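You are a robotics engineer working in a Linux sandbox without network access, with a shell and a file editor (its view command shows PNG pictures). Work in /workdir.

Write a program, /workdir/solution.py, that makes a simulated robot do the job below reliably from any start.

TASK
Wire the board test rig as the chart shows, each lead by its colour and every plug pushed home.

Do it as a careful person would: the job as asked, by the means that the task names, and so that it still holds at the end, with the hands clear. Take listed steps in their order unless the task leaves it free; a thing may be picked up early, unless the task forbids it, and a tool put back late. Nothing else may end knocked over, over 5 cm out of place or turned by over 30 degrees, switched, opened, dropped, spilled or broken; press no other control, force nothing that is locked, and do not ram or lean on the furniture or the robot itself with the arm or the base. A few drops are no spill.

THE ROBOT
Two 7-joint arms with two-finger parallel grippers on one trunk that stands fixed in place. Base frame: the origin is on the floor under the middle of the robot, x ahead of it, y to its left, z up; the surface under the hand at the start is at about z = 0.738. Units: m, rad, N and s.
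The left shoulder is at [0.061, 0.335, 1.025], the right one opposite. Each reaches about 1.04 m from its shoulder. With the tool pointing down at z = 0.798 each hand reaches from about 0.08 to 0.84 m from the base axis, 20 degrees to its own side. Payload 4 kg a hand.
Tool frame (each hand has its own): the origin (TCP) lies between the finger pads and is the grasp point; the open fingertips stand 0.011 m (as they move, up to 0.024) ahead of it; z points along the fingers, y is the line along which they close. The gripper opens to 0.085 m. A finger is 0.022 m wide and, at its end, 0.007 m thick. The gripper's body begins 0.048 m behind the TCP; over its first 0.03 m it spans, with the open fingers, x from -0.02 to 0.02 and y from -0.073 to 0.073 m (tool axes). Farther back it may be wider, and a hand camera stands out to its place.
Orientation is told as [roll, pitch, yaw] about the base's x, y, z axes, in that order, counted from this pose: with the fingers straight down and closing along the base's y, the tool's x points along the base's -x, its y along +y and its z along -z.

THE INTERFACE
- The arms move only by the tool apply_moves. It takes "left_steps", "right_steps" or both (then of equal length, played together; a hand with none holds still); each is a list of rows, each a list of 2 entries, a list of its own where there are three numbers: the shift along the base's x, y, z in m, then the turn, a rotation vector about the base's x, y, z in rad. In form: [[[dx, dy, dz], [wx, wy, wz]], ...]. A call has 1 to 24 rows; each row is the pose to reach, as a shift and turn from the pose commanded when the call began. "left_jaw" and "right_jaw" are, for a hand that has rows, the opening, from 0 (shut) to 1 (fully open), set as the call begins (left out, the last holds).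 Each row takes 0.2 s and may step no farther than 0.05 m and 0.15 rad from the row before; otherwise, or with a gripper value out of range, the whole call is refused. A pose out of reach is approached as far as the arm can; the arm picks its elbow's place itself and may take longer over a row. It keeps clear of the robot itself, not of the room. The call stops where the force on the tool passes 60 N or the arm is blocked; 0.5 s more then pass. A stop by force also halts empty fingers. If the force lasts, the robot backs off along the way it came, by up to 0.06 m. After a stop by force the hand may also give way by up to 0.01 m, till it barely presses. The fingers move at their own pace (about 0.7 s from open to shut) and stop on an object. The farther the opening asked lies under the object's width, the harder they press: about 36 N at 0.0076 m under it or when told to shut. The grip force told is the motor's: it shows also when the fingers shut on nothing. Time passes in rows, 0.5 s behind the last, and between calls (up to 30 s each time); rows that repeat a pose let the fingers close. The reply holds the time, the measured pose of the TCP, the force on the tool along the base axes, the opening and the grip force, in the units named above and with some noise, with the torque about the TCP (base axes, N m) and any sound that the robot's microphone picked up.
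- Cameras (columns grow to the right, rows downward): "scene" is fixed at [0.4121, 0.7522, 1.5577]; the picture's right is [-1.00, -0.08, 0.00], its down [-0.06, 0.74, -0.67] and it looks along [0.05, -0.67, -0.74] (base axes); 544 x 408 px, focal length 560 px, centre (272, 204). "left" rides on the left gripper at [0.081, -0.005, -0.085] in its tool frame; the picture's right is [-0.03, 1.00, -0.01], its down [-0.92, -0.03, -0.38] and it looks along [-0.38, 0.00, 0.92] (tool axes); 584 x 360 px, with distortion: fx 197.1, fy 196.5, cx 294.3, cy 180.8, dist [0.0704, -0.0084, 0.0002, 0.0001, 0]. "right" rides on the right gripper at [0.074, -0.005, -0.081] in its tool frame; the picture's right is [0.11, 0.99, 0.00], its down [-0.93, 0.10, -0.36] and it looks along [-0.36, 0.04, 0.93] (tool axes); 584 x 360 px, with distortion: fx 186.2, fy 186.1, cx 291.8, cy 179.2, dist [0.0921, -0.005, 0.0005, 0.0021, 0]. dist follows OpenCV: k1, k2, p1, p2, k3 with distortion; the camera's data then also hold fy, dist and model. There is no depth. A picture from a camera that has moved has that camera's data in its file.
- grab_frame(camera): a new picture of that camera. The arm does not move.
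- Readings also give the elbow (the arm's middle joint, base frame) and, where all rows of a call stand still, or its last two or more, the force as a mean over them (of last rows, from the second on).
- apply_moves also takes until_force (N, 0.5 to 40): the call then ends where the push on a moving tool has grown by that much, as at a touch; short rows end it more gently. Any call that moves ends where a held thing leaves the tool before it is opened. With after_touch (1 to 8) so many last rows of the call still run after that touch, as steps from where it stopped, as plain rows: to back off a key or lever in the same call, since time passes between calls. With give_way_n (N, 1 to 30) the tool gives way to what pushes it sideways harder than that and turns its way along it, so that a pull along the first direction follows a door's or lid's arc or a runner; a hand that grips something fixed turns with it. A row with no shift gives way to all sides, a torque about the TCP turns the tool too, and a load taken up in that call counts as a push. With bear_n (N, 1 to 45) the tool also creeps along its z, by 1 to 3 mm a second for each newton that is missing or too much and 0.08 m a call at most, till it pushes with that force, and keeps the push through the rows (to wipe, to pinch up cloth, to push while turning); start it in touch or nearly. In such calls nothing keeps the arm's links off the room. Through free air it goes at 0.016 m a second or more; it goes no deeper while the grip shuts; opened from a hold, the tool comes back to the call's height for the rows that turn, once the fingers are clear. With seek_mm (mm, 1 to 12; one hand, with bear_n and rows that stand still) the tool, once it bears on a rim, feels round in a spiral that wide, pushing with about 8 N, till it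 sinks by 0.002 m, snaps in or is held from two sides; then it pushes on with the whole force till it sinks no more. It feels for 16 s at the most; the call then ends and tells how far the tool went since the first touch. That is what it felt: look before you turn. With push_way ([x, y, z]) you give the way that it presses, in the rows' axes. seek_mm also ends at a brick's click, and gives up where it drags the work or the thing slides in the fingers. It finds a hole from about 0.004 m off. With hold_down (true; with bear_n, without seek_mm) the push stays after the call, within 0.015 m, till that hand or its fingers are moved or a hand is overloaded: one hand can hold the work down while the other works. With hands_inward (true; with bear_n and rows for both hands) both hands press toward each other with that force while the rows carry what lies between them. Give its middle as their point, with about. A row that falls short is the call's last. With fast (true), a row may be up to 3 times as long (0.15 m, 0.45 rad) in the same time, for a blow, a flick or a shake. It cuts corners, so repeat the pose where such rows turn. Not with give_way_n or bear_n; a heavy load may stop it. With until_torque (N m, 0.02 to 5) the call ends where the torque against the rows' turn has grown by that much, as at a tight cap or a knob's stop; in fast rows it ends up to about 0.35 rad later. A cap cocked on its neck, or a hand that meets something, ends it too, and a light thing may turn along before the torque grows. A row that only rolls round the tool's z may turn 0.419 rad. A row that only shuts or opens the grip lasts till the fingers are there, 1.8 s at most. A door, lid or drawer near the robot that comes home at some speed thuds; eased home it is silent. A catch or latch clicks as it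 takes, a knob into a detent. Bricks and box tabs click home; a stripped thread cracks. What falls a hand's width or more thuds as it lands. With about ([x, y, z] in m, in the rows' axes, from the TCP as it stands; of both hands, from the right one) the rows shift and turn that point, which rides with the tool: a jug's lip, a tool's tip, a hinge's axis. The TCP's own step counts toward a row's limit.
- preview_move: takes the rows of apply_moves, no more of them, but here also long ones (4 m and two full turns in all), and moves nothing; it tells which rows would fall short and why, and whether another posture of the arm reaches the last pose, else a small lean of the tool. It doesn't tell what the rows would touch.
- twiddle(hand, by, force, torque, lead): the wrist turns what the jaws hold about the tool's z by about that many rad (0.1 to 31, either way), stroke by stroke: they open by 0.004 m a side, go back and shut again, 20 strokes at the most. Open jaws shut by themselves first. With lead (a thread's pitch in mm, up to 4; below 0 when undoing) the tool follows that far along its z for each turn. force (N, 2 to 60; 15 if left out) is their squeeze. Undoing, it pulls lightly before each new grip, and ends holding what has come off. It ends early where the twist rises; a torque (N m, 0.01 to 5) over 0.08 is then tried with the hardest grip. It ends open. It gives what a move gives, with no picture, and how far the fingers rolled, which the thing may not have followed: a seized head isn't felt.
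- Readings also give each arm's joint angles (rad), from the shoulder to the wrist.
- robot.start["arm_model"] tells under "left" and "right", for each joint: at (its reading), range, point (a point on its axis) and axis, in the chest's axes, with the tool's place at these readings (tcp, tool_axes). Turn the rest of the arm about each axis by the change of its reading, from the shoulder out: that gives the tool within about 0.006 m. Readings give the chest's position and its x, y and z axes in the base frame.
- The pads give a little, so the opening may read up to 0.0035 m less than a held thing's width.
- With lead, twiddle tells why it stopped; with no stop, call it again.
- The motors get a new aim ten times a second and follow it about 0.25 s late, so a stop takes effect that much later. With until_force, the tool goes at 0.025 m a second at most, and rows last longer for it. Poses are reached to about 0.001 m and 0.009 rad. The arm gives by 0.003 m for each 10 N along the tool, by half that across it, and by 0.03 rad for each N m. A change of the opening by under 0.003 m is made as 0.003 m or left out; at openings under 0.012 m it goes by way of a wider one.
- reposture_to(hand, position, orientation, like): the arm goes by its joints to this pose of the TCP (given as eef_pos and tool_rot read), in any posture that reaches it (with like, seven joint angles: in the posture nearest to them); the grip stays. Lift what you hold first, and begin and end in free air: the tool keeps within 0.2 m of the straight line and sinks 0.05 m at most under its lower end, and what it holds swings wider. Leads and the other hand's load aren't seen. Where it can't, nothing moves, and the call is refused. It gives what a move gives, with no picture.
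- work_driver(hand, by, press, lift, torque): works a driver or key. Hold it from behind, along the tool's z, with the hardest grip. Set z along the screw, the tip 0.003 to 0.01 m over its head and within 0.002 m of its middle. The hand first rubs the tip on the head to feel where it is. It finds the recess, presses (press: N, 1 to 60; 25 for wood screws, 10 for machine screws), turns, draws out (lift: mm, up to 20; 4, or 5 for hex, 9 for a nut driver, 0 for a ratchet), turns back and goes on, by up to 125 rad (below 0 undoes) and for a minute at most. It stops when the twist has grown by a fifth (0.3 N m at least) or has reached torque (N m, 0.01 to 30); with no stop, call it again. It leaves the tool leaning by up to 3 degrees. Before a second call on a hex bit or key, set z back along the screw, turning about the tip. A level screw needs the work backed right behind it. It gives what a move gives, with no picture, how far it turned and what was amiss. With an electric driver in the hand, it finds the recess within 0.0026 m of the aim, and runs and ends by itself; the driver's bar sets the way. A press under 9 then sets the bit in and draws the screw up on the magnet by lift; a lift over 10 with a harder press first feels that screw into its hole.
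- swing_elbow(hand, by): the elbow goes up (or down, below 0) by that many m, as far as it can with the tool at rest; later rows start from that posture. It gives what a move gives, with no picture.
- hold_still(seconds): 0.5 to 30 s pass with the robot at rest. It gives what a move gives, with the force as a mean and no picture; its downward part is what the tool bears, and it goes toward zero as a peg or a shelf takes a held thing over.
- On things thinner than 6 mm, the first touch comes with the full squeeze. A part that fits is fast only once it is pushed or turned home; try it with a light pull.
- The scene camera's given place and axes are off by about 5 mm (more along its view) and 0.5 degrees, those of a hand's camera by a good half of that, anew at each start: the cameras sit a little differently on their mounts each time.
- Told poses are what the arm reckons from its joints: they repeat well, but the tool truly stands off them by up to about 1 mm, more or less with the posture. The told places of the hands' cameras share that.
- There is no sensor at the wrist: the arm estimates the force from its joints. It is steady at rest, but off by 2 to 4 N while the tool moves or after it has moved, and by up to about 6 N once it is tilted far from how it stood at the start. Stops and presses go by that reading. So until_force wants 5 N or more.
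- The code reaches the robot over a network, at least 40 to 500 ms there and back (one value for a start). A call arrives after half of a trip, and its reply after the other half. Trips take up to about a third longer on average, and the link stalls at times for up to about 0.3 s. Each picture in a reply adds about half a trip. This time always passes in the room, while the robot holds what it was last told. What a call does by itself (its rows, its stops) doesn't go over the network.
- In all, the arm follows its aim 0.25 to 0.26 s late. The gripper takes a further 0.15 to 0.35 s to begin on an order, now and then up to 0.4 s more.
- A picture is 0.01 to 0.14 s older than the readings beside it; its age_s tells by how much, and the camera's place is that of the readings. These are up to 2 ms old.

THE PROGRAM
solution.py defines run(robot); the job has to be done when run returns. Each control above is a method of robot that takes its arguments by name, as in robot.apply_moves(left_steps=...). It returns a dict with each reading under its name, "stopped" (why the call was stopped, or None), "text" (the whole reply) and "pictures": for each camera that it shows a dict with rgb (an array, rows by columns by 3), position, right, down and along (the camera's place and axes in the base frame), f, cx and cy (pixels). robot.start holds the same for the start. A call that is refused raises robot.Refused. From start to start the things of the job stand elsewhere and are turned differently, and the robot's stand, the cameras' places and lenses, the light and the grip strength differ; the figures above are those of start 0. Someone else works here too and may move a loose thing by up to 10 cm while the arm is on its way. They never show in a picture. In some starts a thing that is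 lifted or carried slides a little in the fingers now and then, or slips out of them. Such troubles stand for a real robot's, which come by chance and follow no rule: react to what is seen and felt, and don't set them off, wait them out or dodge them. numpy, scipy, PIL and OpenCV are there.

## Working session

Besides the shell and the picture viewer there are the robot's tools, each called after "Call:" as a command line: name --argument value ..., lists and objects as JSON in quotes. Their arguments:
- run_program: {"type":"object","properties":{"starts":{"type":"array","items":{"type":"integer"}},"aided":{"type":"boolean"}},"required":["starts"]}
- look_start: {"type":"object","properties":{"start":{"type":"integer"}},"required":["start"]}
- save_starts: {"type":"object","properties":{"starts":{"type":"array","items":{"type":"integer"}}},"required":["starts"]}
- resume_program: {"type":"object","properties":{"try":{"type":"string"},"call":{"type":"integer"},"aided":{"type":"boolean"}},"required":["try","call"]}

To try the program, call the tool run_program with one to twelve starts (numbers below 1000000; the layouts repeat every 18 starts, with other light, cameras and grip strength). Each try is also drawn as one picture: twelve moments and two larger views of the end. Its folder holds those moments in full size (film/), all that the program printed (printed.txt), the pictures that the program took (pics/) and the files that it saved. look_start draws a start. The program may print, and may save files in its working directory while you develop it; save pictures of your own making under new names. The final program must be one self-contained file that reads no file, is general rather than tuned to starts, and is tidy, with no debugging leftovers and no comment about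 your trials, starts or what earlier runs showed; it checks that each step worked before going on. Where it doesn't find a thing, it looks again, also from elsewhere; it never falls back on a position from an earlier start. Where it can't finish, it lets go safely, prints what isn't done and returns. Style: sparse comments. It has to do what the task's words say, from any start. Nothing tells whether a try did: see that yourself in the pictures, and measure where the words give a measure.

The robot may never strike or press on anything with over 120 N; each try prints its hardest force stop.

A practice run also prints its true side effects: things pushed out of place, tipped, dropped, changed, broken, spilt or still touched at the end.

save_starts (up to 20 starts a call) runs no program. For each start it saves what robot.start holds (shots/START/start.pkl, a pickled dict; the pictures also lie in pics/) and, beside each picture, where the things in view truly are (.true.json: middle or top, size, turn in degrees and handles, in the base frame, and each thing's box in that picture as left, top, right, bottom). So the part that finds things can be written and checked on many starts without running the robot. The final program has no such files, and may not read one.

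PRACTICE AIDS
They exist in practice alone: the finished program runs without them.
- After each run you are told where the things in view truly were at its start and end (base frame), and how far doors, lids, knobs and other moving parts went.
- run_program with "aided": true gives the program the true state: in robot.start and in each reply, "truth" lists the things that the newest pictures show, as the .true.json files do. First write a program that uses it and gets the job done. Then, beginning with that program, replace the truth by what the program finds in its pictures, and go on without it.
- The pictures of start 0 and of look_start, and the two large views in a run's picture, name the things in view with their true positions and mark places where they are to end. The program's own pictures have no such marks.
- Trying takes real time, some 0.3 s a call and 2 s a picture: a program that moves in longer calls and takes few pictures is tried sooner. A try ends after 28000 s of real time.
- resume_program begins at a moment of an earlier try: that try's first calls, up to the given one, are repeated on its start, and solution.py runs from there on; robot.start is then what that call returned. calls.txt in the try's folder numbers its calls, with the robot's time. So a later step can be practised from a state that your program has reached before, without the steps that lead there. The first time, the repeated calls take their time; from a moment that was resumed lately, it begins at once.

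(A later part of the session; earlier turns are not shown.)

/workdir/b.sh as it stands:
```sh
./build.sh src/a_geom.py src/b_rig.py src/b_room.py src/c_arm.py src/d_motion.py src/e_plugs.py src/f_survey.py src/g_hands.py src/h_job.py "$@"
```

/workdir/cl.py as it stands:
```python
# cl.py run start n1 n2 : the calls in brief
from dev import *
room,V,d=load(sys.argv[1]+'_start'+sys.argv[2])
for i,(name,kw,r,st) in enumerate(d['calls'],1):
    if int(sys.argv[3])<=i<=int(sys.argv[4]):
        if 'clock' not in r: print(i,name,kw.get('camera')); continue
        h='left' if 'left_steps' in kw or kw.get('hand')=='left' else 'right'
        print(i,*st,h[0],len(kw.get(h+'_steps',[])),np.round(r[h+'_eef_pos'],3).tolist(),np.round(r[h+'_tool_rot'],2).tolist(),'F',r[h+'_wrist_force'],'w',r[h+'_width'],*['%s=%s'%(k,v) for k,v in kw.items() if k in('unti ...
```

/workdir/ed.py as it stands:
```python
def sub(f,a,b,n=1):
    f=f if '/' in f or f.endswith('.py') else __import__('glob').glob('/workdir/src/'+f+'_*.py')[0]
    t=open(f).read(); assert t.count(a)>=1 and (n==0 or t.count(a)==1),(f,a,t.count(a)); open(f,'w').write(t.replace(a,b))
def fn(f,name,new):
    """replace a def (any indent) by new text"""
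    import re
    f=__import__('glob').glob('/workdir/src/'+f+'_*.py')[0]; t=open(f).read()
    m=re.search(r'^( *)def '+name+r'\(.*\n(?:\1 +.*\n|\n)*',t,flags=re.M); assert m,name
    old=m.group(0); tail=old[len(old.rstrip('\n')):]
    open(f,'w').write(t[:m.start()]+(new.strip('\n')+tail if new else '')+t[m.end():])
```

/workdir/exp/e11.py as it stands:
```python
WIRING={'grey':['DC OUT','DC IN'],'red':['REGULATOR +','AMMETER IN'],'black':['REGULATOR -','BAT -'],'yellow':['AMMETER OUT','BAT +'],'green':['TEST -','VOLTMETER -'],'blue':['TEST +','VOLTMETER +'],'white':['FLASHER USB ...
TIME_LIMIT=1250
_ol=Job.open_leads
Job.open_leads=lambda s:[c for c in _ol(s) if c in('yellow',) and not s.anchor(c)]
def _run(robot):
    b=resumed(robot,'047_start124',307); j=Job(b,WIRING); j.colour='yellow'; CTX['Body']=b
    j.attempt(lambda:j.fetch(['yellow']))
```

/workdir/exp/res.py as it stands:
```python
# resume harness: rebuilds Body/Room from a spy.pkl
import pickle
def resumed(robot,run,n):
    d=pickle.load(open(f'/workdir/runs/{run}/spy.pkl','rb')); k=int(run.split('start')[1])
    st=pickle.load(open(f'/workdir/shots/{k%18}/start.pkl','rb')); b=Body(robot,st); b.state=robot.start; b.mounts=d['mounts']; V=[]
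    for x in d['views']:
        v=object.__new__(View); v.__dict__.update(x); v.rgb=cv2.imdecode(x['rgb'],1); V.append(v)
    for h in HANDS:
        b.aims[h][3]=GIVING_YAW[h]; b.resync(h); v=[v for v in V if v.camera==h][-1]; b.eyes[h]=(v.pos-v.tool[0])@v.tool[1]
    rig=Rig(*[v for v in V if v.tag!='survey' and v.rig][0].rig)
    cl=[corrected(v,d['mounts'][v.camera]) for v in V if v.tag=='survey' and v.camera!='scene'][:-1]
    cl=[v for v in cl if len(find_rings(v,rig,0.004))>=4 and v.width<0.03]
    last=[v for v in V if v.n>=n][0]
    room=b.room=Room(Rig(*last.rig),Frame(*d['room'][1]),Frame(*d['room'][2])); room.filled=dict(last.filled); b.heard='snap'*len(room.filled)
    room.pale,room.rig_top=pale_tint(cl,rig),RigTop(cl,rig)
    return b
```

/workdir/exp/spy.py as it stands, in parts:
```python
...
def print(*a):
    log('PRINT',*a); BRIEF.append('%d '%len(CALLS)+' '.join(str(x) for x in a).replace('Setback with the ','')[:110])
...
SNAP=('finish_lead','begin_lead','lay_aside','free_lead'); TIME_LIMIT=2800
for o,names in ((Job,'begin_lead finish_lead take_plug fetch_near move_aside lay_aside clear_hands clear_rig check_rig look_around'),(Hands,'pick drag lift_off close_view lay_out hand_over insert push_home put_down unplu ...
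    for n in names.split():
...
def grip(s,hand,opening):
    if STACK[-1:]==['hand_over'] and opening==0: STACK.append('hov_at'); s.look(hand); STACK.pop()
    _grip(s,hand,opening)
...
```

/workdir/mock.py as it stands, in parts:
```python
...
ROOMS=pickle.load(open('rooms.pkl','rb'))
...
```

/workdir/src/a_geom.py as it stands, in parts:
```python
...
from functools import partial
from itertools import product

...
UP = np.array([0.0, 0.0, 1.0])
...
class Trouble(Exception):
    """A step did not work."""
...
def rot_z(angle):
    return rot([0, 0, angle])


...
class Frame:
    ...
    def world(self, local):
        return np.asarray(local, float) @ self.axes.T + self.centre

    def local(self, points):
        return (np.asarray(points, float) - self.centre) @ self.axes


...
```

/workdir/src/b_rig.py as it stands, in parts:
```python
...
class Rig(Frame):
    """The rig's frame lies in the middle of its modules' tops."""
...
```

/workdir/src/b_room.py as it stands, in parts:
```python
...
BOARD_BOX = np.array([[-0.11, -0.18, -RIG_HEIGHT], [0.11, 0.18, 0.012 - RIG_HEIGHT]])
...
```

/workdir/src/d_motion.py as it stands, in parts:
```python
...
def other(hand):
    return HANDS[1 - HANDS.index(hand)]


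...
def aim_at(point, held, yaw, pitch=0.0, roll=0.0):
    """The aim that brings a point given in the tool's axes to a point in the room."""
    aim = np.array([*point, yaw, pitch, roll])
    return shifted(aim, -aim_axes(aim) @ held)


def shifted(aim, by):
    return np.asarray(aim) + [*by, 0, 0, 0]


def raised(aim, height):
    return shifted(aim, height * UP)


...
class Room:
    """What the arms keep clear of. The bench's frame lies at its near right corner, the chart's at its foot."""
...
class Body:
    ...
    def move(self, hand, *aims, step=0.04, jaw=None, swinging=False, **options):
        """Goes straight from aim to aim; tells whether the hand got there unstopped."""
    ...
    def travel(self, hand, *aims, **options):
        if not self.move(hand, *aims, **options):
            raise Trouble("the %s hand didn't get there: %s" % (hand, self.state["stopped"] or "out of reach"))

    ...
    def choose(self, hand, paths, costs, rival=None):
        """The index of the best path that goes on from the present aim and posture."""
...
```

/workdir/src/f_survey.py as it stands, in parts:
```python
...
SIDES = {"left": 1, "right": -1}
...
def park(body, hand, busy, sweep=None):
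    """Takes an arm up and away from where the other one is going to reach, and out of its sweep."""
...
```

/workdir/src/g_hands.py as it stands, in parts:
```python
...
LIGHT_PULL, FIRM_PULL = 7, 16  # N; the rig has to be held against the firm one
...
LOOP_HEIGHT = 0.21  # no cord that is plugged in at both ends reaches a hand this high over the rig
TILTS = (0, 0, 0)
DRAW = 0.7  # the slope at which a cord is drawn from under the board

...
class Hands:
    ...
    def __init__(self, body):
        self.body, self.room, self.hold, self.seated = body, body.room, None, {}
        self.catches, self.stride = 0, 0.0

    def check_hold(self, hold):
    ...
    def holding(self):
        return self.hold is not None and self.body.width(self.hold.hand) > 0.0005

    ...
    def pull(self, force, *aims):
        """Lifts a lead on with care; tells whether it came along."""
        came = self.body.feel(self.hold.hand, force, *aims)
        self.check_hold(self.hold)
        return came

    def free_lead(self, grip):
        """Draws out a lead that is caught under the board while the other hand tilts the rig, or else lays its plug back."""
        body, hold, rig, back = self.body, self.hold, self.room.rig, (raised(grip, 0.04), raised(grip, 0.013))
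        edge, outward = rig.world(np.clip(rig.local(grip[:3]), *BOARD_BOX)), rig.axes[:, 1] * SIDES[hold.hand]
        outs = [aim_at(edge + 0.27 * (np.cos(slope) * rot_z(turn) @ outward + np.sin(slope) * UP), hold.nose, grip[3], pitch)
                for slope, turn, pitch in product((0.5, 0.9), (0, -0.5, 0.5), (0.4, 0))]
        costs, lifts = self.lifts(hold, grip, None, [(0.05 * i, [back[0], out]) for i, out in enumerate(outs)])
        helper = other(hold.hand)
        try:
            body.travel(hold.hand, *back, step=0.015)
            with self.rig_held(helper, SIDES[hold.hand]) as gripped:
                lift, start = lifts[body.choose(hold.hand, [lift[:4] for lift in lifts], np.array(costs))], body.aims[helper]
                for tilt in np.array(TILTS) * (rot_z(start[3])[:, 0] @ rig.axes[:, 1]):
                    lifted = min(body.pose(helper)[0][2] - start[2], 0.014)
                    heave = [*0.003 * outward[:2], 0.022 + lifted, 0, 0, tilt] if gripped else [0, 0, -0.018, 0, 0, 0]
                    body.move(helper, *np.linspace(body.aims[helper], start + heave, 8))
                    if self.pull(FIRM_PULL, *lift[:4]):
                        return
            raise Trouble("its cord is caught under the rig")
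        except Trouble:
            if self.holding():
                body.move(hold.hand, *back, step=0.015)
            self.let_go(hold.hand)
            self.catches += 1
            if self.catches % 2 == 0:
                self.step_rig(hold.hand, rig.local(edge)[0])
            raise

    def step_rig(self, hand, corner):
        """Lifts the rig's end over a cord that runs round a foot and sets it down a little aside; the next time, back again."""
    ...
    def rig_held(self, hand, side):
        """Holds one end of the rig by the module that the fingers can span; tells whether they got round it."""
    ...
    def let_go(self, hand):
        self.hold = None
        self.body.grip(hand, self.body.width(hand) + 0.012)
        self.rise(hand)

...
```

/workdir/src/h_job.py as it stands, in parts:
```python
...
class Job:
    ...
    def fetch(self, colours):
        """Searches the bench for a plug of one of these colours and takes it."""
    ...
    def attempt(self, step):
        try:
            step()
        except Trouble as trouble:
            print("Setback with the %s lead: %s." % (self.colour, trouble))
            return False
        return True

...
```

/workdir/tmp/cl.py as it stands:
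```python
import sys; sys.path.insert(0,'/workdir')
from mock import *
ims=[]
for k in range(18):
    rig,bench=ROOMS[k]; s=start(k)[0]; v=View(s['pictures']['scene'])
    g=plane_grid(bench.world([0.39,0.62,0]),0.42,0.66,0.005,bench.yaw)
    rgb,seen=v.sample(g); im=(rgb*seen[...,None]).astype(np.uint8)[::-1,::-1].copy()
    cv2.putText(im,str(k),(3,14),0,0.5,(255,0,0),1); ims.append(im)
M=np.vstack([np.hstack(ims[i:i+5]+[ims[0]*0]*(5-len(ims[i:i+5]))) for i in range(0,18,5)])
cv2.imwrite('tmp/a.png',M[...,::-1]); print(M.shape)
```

Call:
resume_program --try "047_start124" --call 306

```text
start 124: the program ran to its end; ended at 1032 s after 37 calls; force stops 0; side effects: none; picture: runs/050_start124/film.png
truly, at the start (base frame, m): grey test lead middle [0.62, 0.265, 0.749]; grey barrel plug middle [0.596, 0.37, 0.751], turned 5.0 degrees; grey barrel plug middle [0.635, 0.37, 0.751], turned -178.0 degrees; red test lead middle [0.374, 0.283, 0.749]; red banana plug middle [0.337, 0.386, 0.751], turned 11.0 degrees; red banana plug middle [0.377, 0.394, 0.751], turned -169.0 degrees; yellow test lead middle [0.461, 0.17, 0.748]; yellow banana plug middle [0.393, 0.257, 0.751], turned 25.0 degrees; yellow banana plug middle [0.429, 0.276, 0.751], turned -147.0 degrees; black test lead middle [0.548, -0.229, 0.749]; black banana plug middle [0.645, -0.177, 0.751], turned -76.0 degrees; black banana plug middle [0.654, -0.216, 0.751], turned 105.0 degrees; blue test lead middle [0.673, -0.344, 0.75]; blue banana plug middle [0.77, -0.285, 0.751], turned 140.0 degrees; blue banana plug middle [0.74, -0.281, 0.751], turned 133.0 degrees; green test lead middle [0.495, -0.375, 0.749]
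truly, at the end (base frame, m): grey test lead middle [0.616, 0.265, 0.748]; grey barrel plug middle [0.596, 0.37, 0.751], turned 177.0 degrees; grey barrel plug middle [0.636, 0.37, 0.751], turned -177.0 degrees; red test lead middle [0.624, 0.045, 0.83]; red banana plug middle [0.628, 0.1, 0.801], turned -10.0 degrees; yellow test lead middle [0.479, 0.256, 0.778]; yellow banana plug middle [0.416, 0.2, 0.751], turned 107.0 degrees; yellow banana plug middle [0.39, 0.28, 0.751], turned 120.0 degrees; black test lead middle [0.547, -0.227, 0.749]; black banana plug middle [0.645, -0.177, 0.751], turned -76.0 degrees; black banana plug middle [0.654, -0.216, 0.751], turned 107.0 degrees; blue test lead middle [0.521, -0.037, 0.82]; blue banana plug middle [0.524, 0.022, 0.801], turned -60.0 degrees; green test lead middle [0.544, 0.01, 0.813]; green banana plug middle [0.511, 0.064, 0.801], turned -73.0 degrees; green banana plug middle [0.541, -0.032, 0.801], turned 129.0 degrees
37 yellow lead: its cord is caught under the rig. 
1 setbacks, 1032 s sim, 630 s real
```

```bash
cd /workdir && python3 cl.py 050 124 1 124 | grep -v "grab_frame\|look_around\|close_view\| pick \|clear_\|check_rig" | cut -c1-125
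```

```text
12 pull l 15 [0.366, 0.423, 0.974] [-0.01, 0.69, -0.53] F [1.1, -3.2, -4.1] w 0.0095 until_force=7  
13 pull l 14 [0.364, 0.423, 0.976] [-0.01, 0.69, -0.54] F [1.6, -5.3, -4.4] w 0.0099 until_force=7 stopped in row 1 (left han
14 free_lead l 17 [0.397, 0.288, 0.786] [0.0, 0.01, 0.14] F [0.5, 0.5, 1.7] w 0.0099  
15 free_lead r 15 [0.631, 0.02, 0.95] [0.0, 0.35, -2.78] F [1.0, -0.8, -0.8] w 0.0851  
16 free_lead r 15 [0.587, 0.217, 0.859] [-0.0, 0.6, -1.19] F [-1.1, 0.1, -0.9] w 0.0851  
18 free_lead r 3 [0.588, 0.216, 0.818] [-0.0, 0.6, -1.19] F [-1.1, -0.4, 0.1] w 0.0851  
19 free_lead r 1 [0.589, 0.216, 0.789] [-0.0, 0.6, -1.19] F [-0.7, -0.7, 0.6] w 0.0851 until_force=12  
20 free_lead r 1 [0.589, 0.216, 0.789] [0.0, 0.6, -1.19] F [1.4, 0.7, 1.3] w 0.084  
21 free_lead r 8 [0.583, 0.216, 0.789] [-0.01, 0.59, -1.18] F [2.2, 0.3, -10.5] w 0.084  
22 pull l 21 [0.401, 0.378, 1.036] [-0.01, 0.21, -0.72] F [1.5, -6.0, -10.3] w 0.0099 until_force=16 stopped in row 14 (left 
23 free_lead r 8 [0.583, 0.218, 0.794] [-0.01, 0.61, -1.18] F [-0.8, 7.1, -14.1] w 0.084  
24 pull l 14 [0.354, 0.423, 0.929] [0.0, 0.37, 0.02] F [0.6, 1.0, -0.9] w 0.0099 until_force=16  
25 pull l 14 [0.41, 0.372, 1.062] [-0.02, 0.18, -0.87] F [2.0, -3.9, -11.0] w 0.0099 until_force=16 stopped in row 9 (left ha
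26 free_lead r 8 [0.584, 0.217, 0.813] [-0.01, 0.6, -1.18] F [1.9, 6.5, -13.6] w 0.084  
27 pull l 15 [0.355, 0.422, 0.931] [0.02, 0.37, 0.03] F [0.1, 1.2, 0.2] w 0.0099 until_force=16  
28 pull l 14 [0.411, 0.372, 1.064] [-0.01, 0.17, -0.88] F [0.2, -4.1, -11.5] w 0.0099 until_force=16 stopped in row 9 (left h
29 free_lead r 7 [0.589, 0.221, 0.804] [0.0, 0.61, -1.2] F [-1.8, 3.4, 4.7] w 0.084  
30 free_lead r 1 [0.592, 0.221, 0.807] [0.01, 0.61, -1.21] F [1.2, 1.2, -2.1] w 0.0851  
31 free_lead r 1 [0.586, 0.216, 0.828] [-0.0, 0.6, -1.19] F [-1.0, -1.2, -0.8] w 0.0851 until_force=10  
32 free_lead r 5 [0.555, 0.184, 1.011] [-0.0, 0.6, -1.19] F [-1.5, 0.0, -0.5] w 0.0851 until_force=7  
33 free_lead r 15 [0.5, -0.32, 1.017] [0.0, 0.0, -1.19] F [0.6, -0.2, -0.3] w 0.0851  
34 free_lead l 20 [0.397, 0.287, 0.791] [0.01, -0.01, 0.14] F [-3.2, 1.5, 8.7] w 0.0099  
35 free_lead l 1 [0.396, 0.287, 0.793] [0.0, -0.01, 0.14] F [0.6, 0.5, -0.5] w 0.0224  
36 free_lead l 7 [0.398, 0.288, 0.952] [0.0, -0.01, 0.14] F [0.8, 1.1, -0.3] w 0.0224  
```

```bash
cd /workdir; python3 - <<'EOF'
import sys; sys.path[:0]=['.','src']
from mock import *
for k in range(18):
    rig,bench=ROOMS[k]; r=Room(rig,bench,None)
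    print(k,(bench.local(rig.world([[-0.095,0.165,0],[-0.095,-0.165,0]]))[:,0]*1e3).round(),end='; ')
EOF
```

```text
0 [ 92. 127.]; 1 [139. 139.]; 2 [190. 138.]; 3 [170. 205.]; 4 [ 80. 198.]; 5 [139. 151.]; 6 [191.  95.]; 7 [190.  66.]; 8 [115. 127.]; 9 [193.  64.]; 10 [169. 123.]; 11 [152.  72.]; 12 [157. 100.]; 13 [148. 154.]; 14 [207. 105.]; 15 [107. 203.]; 16 [117. 163.]; 17 [110. 145.]; 
```

```bash
cd /workdir && cat > tmp/e.py <<'EOF'
from ed import *
sub('g','TILTS = (0, 0, 0)\n','STRIDES = ((-0.05, 0), (0, 0.028), (0, -0.02))  # of the rig\'s end from where it stood: ahead and outward\n')
sub('g','''        self.catches, self.stride = 0, 0.0
''','''        self.catches, self.strides, self.rig_stood = 0, cycle(STRIDES), body.room.rig
''')
sub('a','from itertools import product','from itertools import cycle, product')
fn('g','free_lead','''
    def free_lead(self, grip):
        """Draws out a lead that is caught under the board while the other hand lifts the rig, or else lays its plug back."""
        body, hold, rig, back = self.body, self.hold, self.room.rig, (raised(grip, 0.04), raised(grip, 0.013))
        edge, outward = rig.world(np.clip(rig.local(grip[:3]), *BOARD_BOX)), rig.axes[:, 1] * SIDES[hold.hand]
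        outs = [aim_at(edge + 0.27 * (np.cos(slope) * rot_z(turn) @ outward + np.sin(slope) * UP), hold.nose, grip[3], pitch)
                for slope, turn, pitch in product((0.5, 0.9), (0, -0.5, 0.5), (0.4, 0))]
        costs, lifts = self.lifts(hold, grip, None, [(0.05 * i, [back[0], out]) for i, out in enumerate(outs)])
        helper = other(hold.hand)
        try:
            body.travel(hold.hand, *back, step=0.015)
            with self.rig_held(helper, SIDES[hold.hand]) as gripped:
                lift, start = lifts[body.choose(hold.hand, [lift[:4] for lift in lifts], np.array(costs))], body.aims[helper]
                for height, tilt in ((0.022, -0.15 * rot_z(start[3])[:, 0] @ rig.axes[:, 1]), (0.026, 0)):
                    heave = [*0.003 * outward[:2], height, 0, 0, tilt] if gripped else [0, 0, -0.018, 0, 0, 0]
                    body.move(helper, *np.linspace(body.aims[helper], start + heave, 8))
                    if self.pull(FIRM_PULL, *lift[:4]):
                        return
            raise Trouble("its cord is caught under the rig")
        except Trouble:
            jammed = np.linalg.norm(body.aims[hold.hand][:3] - edge) > 0.25
            if self.holding():
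                body.move(hold.hand, *[shifted(aim, 0.04 * jammed * outward) for aim in back], step=0.015)
            self.let_go(hold.hand)
            self.catches += 2 if jammed else 1
            if self.catches >= 2:
                self.step_rig(hold.hand)
            raise
''')
fn('g','step_rig','''
    def step_rig(self, hand):
        """Lifts the rig's end off a cord that runs round a foot, and sets it down a little aside."""
        body, side, (ahead, outward), self.catches = self.body, SIDES[hand], next(self.strides), 0
        with self.rig_held(hand, side) as gripped:
            rig, up = self.room.rig, raised(body.aims[hand], 0.026)
            if np.linalg.norm(rig.centre - self.rig_stood.centre) > 0.05:
                self.rig_stood = rig
            goal = Rig(*self.rig_stood.world([ahead / 2, side * outward, 0]), self.rig_stood.yaw - side * ahead / 0.32)
            over = [*goal.world(rig.local(up[:3])), up[3] + goal.yaw - rig.yaw, *up[4:]]
            if gripped:
                body.move(hand, *[up] * 8, over, raised(over, -0.028), step=0.003)
''')
sub('exp/e11.py','''    j.attempt(lambda:j.fetch(['yellow']))''','''    r=b.room.rig; j.hands.rig_stood=Rig(*(r.centre+[0.0058,-0.0066,0]),r.yaw-0.009); park(b,'right',r.world([0,0.2,0]))
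    j.hands.step_rig('left')
    j.attempt(j.check_rig); j.attempt(lambda:j.fetch(['yellow']))''')
EOF
PYTHONPATH=$PYTHONPATH:.:src python3 tmp/e.py; bash b.sh exp/spy.py exp/res.py exp/e11.py
```

```text
(no output)
```

Call:
resume_program --try "047_start124" --call 306

```text
start 124: the program ran to its end; ended at 1076 s after 58 calls; force stops 0; side effects: none; picture: runs/051_start124/film.png
truly, at the start (base frame, m): grey test lead middle [0.62, 0.265, 0.749]; grey barrel plug middle [0.596, 0.37, 0.751], turned 5.0 degrees; grey barrel plug middle [0.635, 0.37, 0.751], turned -178.0 degrees; red test lead middle [0.374, 0.283, 0.749]; red banana plug middle [0.337, 0.386, 0.751], turned 11.0 degrees; red banana plug middle [0.377, 0.394, 0.751], turned -169.0 degrees; yellow test lead middle [0.461, 0.17, 0.748]; yellow banana plug middle [0.393, 0.257, 0.751], turned 25.0 degrees; yellow banana plug middle [0.429, 0.276, 0.751], turned -147.0 degrees; black test lead middle [0.548, -0.229, 0.749]; black banana plug middle [0.645, -0.177, 0.751], turned -76.0 degrees; black banana plug middle [0.654, -0.216, 0.751], turned 105.0 degrees; blue test lead middle [0.673, -0.344, 0.75]; blue banana plug middle [0.77, -0.285, 0.751], turned 140.0 degrees; blue banana plug middle [0.74, -0.281, 0.751], turned 133.0 degrees; green test lead middle [0.495, -0.375, 0.749]
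truly, at the end (base frame, m): grey test lead middle [0.618, 0.265, 0.749]; grey barrel plug middle [0.595, 0.37, 0.751], turned -1.0 degrees; grey barrel plug middle [0.636, 0.37, 0.751], turned -177.0 degrees; red test lead middle [0.617, 0.04, 0.83]; red banana plug middle [0.654, 0.002, 0.801], turned -37.0 degrees; red banana plug middle [0.616, 0.096, 0.802], turned -5.0 degrees; yellow test lead middle [0.413, 0.266, 0.752]; yellow banana plug middle [0.362, 0.138, 0.752], turned 107.0 degrees; yellow banana plug middle [0.375, 0.358, 0.751], turned 135.0 degrees; black test lead middle [0.547, -0.227, 0.749]; black banana plug middle [0.645, -0.177, 0.751], turned -76.0 degrees; black banana plug middle [0.654, -0.216, 0.751], turned 107.0 degrees; blue test lead middle [0.522, -0.05, 0.82]; blue banana plug middle [0.557, -0.083, 0.801], turned 123.0 degrees; blue banana plug middle [0.52, 0.009, 0.801], turned -55.0 degrees; green test lead middle [0.54, -0.002, 0.813]
58 yellow lead: its cord is caught under the rig. 
1 setbacks, 1076 s sim, 574 s real
```

```bash
cd /workdir && grep "PRINT\|MOVED\| pick " runs/051_start124/log.txt | cut -c1-80; python3 cl.py 051 124 1 124 | grep "pull\|w 0.084" | cut -c1-125
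```

```text
14 910s   rig [-23.7  -5.6] 8.0 MOVED {'DC OUT': 0.91, 'DC IN': 0.95, 'REGULATOR
22 934s  pick left yellow/banana10 [0.4098 0.2842 0.7514] hd176 s0.89 0.0236 
47 1043s   rig [-2.4  5. ] 0.0 MOVED 
58 1076s PRINT Setback with the yellow lead: its cord is caught under the rig.
5 step_rig l 1 [0.58, 0.238, 0.792] [0.0, 0.0, -1.19] F [2.7, 2.0, 1.6] w 0.084  
6 step_rig l 21 [0.565, 0.236, 0.814] [-0.01, 0.01, -1.14] F [1.0, 5.8, -19.7] w 0.084  
7 step_rig l 21 [0.535, 0.23, 0.794] [-0.01, 0.01, -1.05] F [-6.7, 17.2, -3.7] w 0.084  
8 step_rig l 3 [0.535, 0.23, 0.795] [-0.0, 0.0, -1.05] F [-0.3, 0.3, -11.0] w 0.084  
26 pull l 20 [0.315, 0.396, 0.967] [-0.01, 0.7, -0.56] F [-0.2, -2.1, -2.1] w 0.0095 until_force=7 stopped in row 15 (left ha
32 free_lead r 1 [0.536, 0.227, 0.79] [-0.0, -0.45, 2.09] F [-0.8, 0.8, -0.3] w 0.084  
33 free_lead r 8 [0.53, 0.226, 0.795] [-0.08, -0.44, 2.13] F [4.7, 6.5, -10.9] w 0.0847  
34 pull l 20 [0.39, 0.385, 1.004] [0.01, 0.03, 1.69] F [1.9, -3.3, -5.4] w 0.0099 until_force=16 stopped in row 19 (left hand
35 free_lead r 8 [0.534, 0.228, 0.807] [-0.03, -0.44, 2.1] F [2.9, -4.1, -11.0] w 0.084  
36 pull l 17 [0.339, 0.381, 0.885] [-0.0, -0.0, -0.06] F [0.2, 1.9, 0.2] w 0.0099 until_force=16  
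37 pull l 17 [0.392, 0.384, 1.007] [0.01, 0.02, 1.72] F [0.6, -3.9, -6.0] w 0.0099 until_force=16 stopped in row 14 (left han
50 step_rig l 1 [0.529, 0.237, 0.79] [0.0, -0.0, 2.09] F [0.1, 0.1, 1.2] w 0.084  
51 step_rig l 22 [0.541, 0.239, 0.811] [0.01, 0.0, 2.05] F [1.7, -7.9, -23.8] w 0.084  
52 step_rig l 22 [0.572, 0.254, 0.794] [0.0, 0.0, 1.95] F [-2.7, -5.9, -5.0] w 0.084  
53 step_rig l 2 [0.571, 0.254, 0.794] [0.0, -0.0, 1.95] F [1.6, -2.2, -7.6] w 0.084  
```

```bash
cd /workdir && wc -l src/*.py && ls runs | tail -20
```

```text
   123 src/a_geom.py
   208 src/b_rig.py
   126 src/b_room.py
    69 src/c_arm.py
   383 src/d_motion.py
   269 src/e_plugs.py
    94 src/f_survey.py
   490 src/g_hands.py
   325 src/h_job.py
  2087 total
046_start112
046_start115
046_start90
046_start92
047_start117
047_start118
047_start119
047_start120
047_start121
047_start122
047_start124
047_start125
047_start131
047_start132
047_start133
047_start134
048_start117
049_start124
050_start124
051_start124
```

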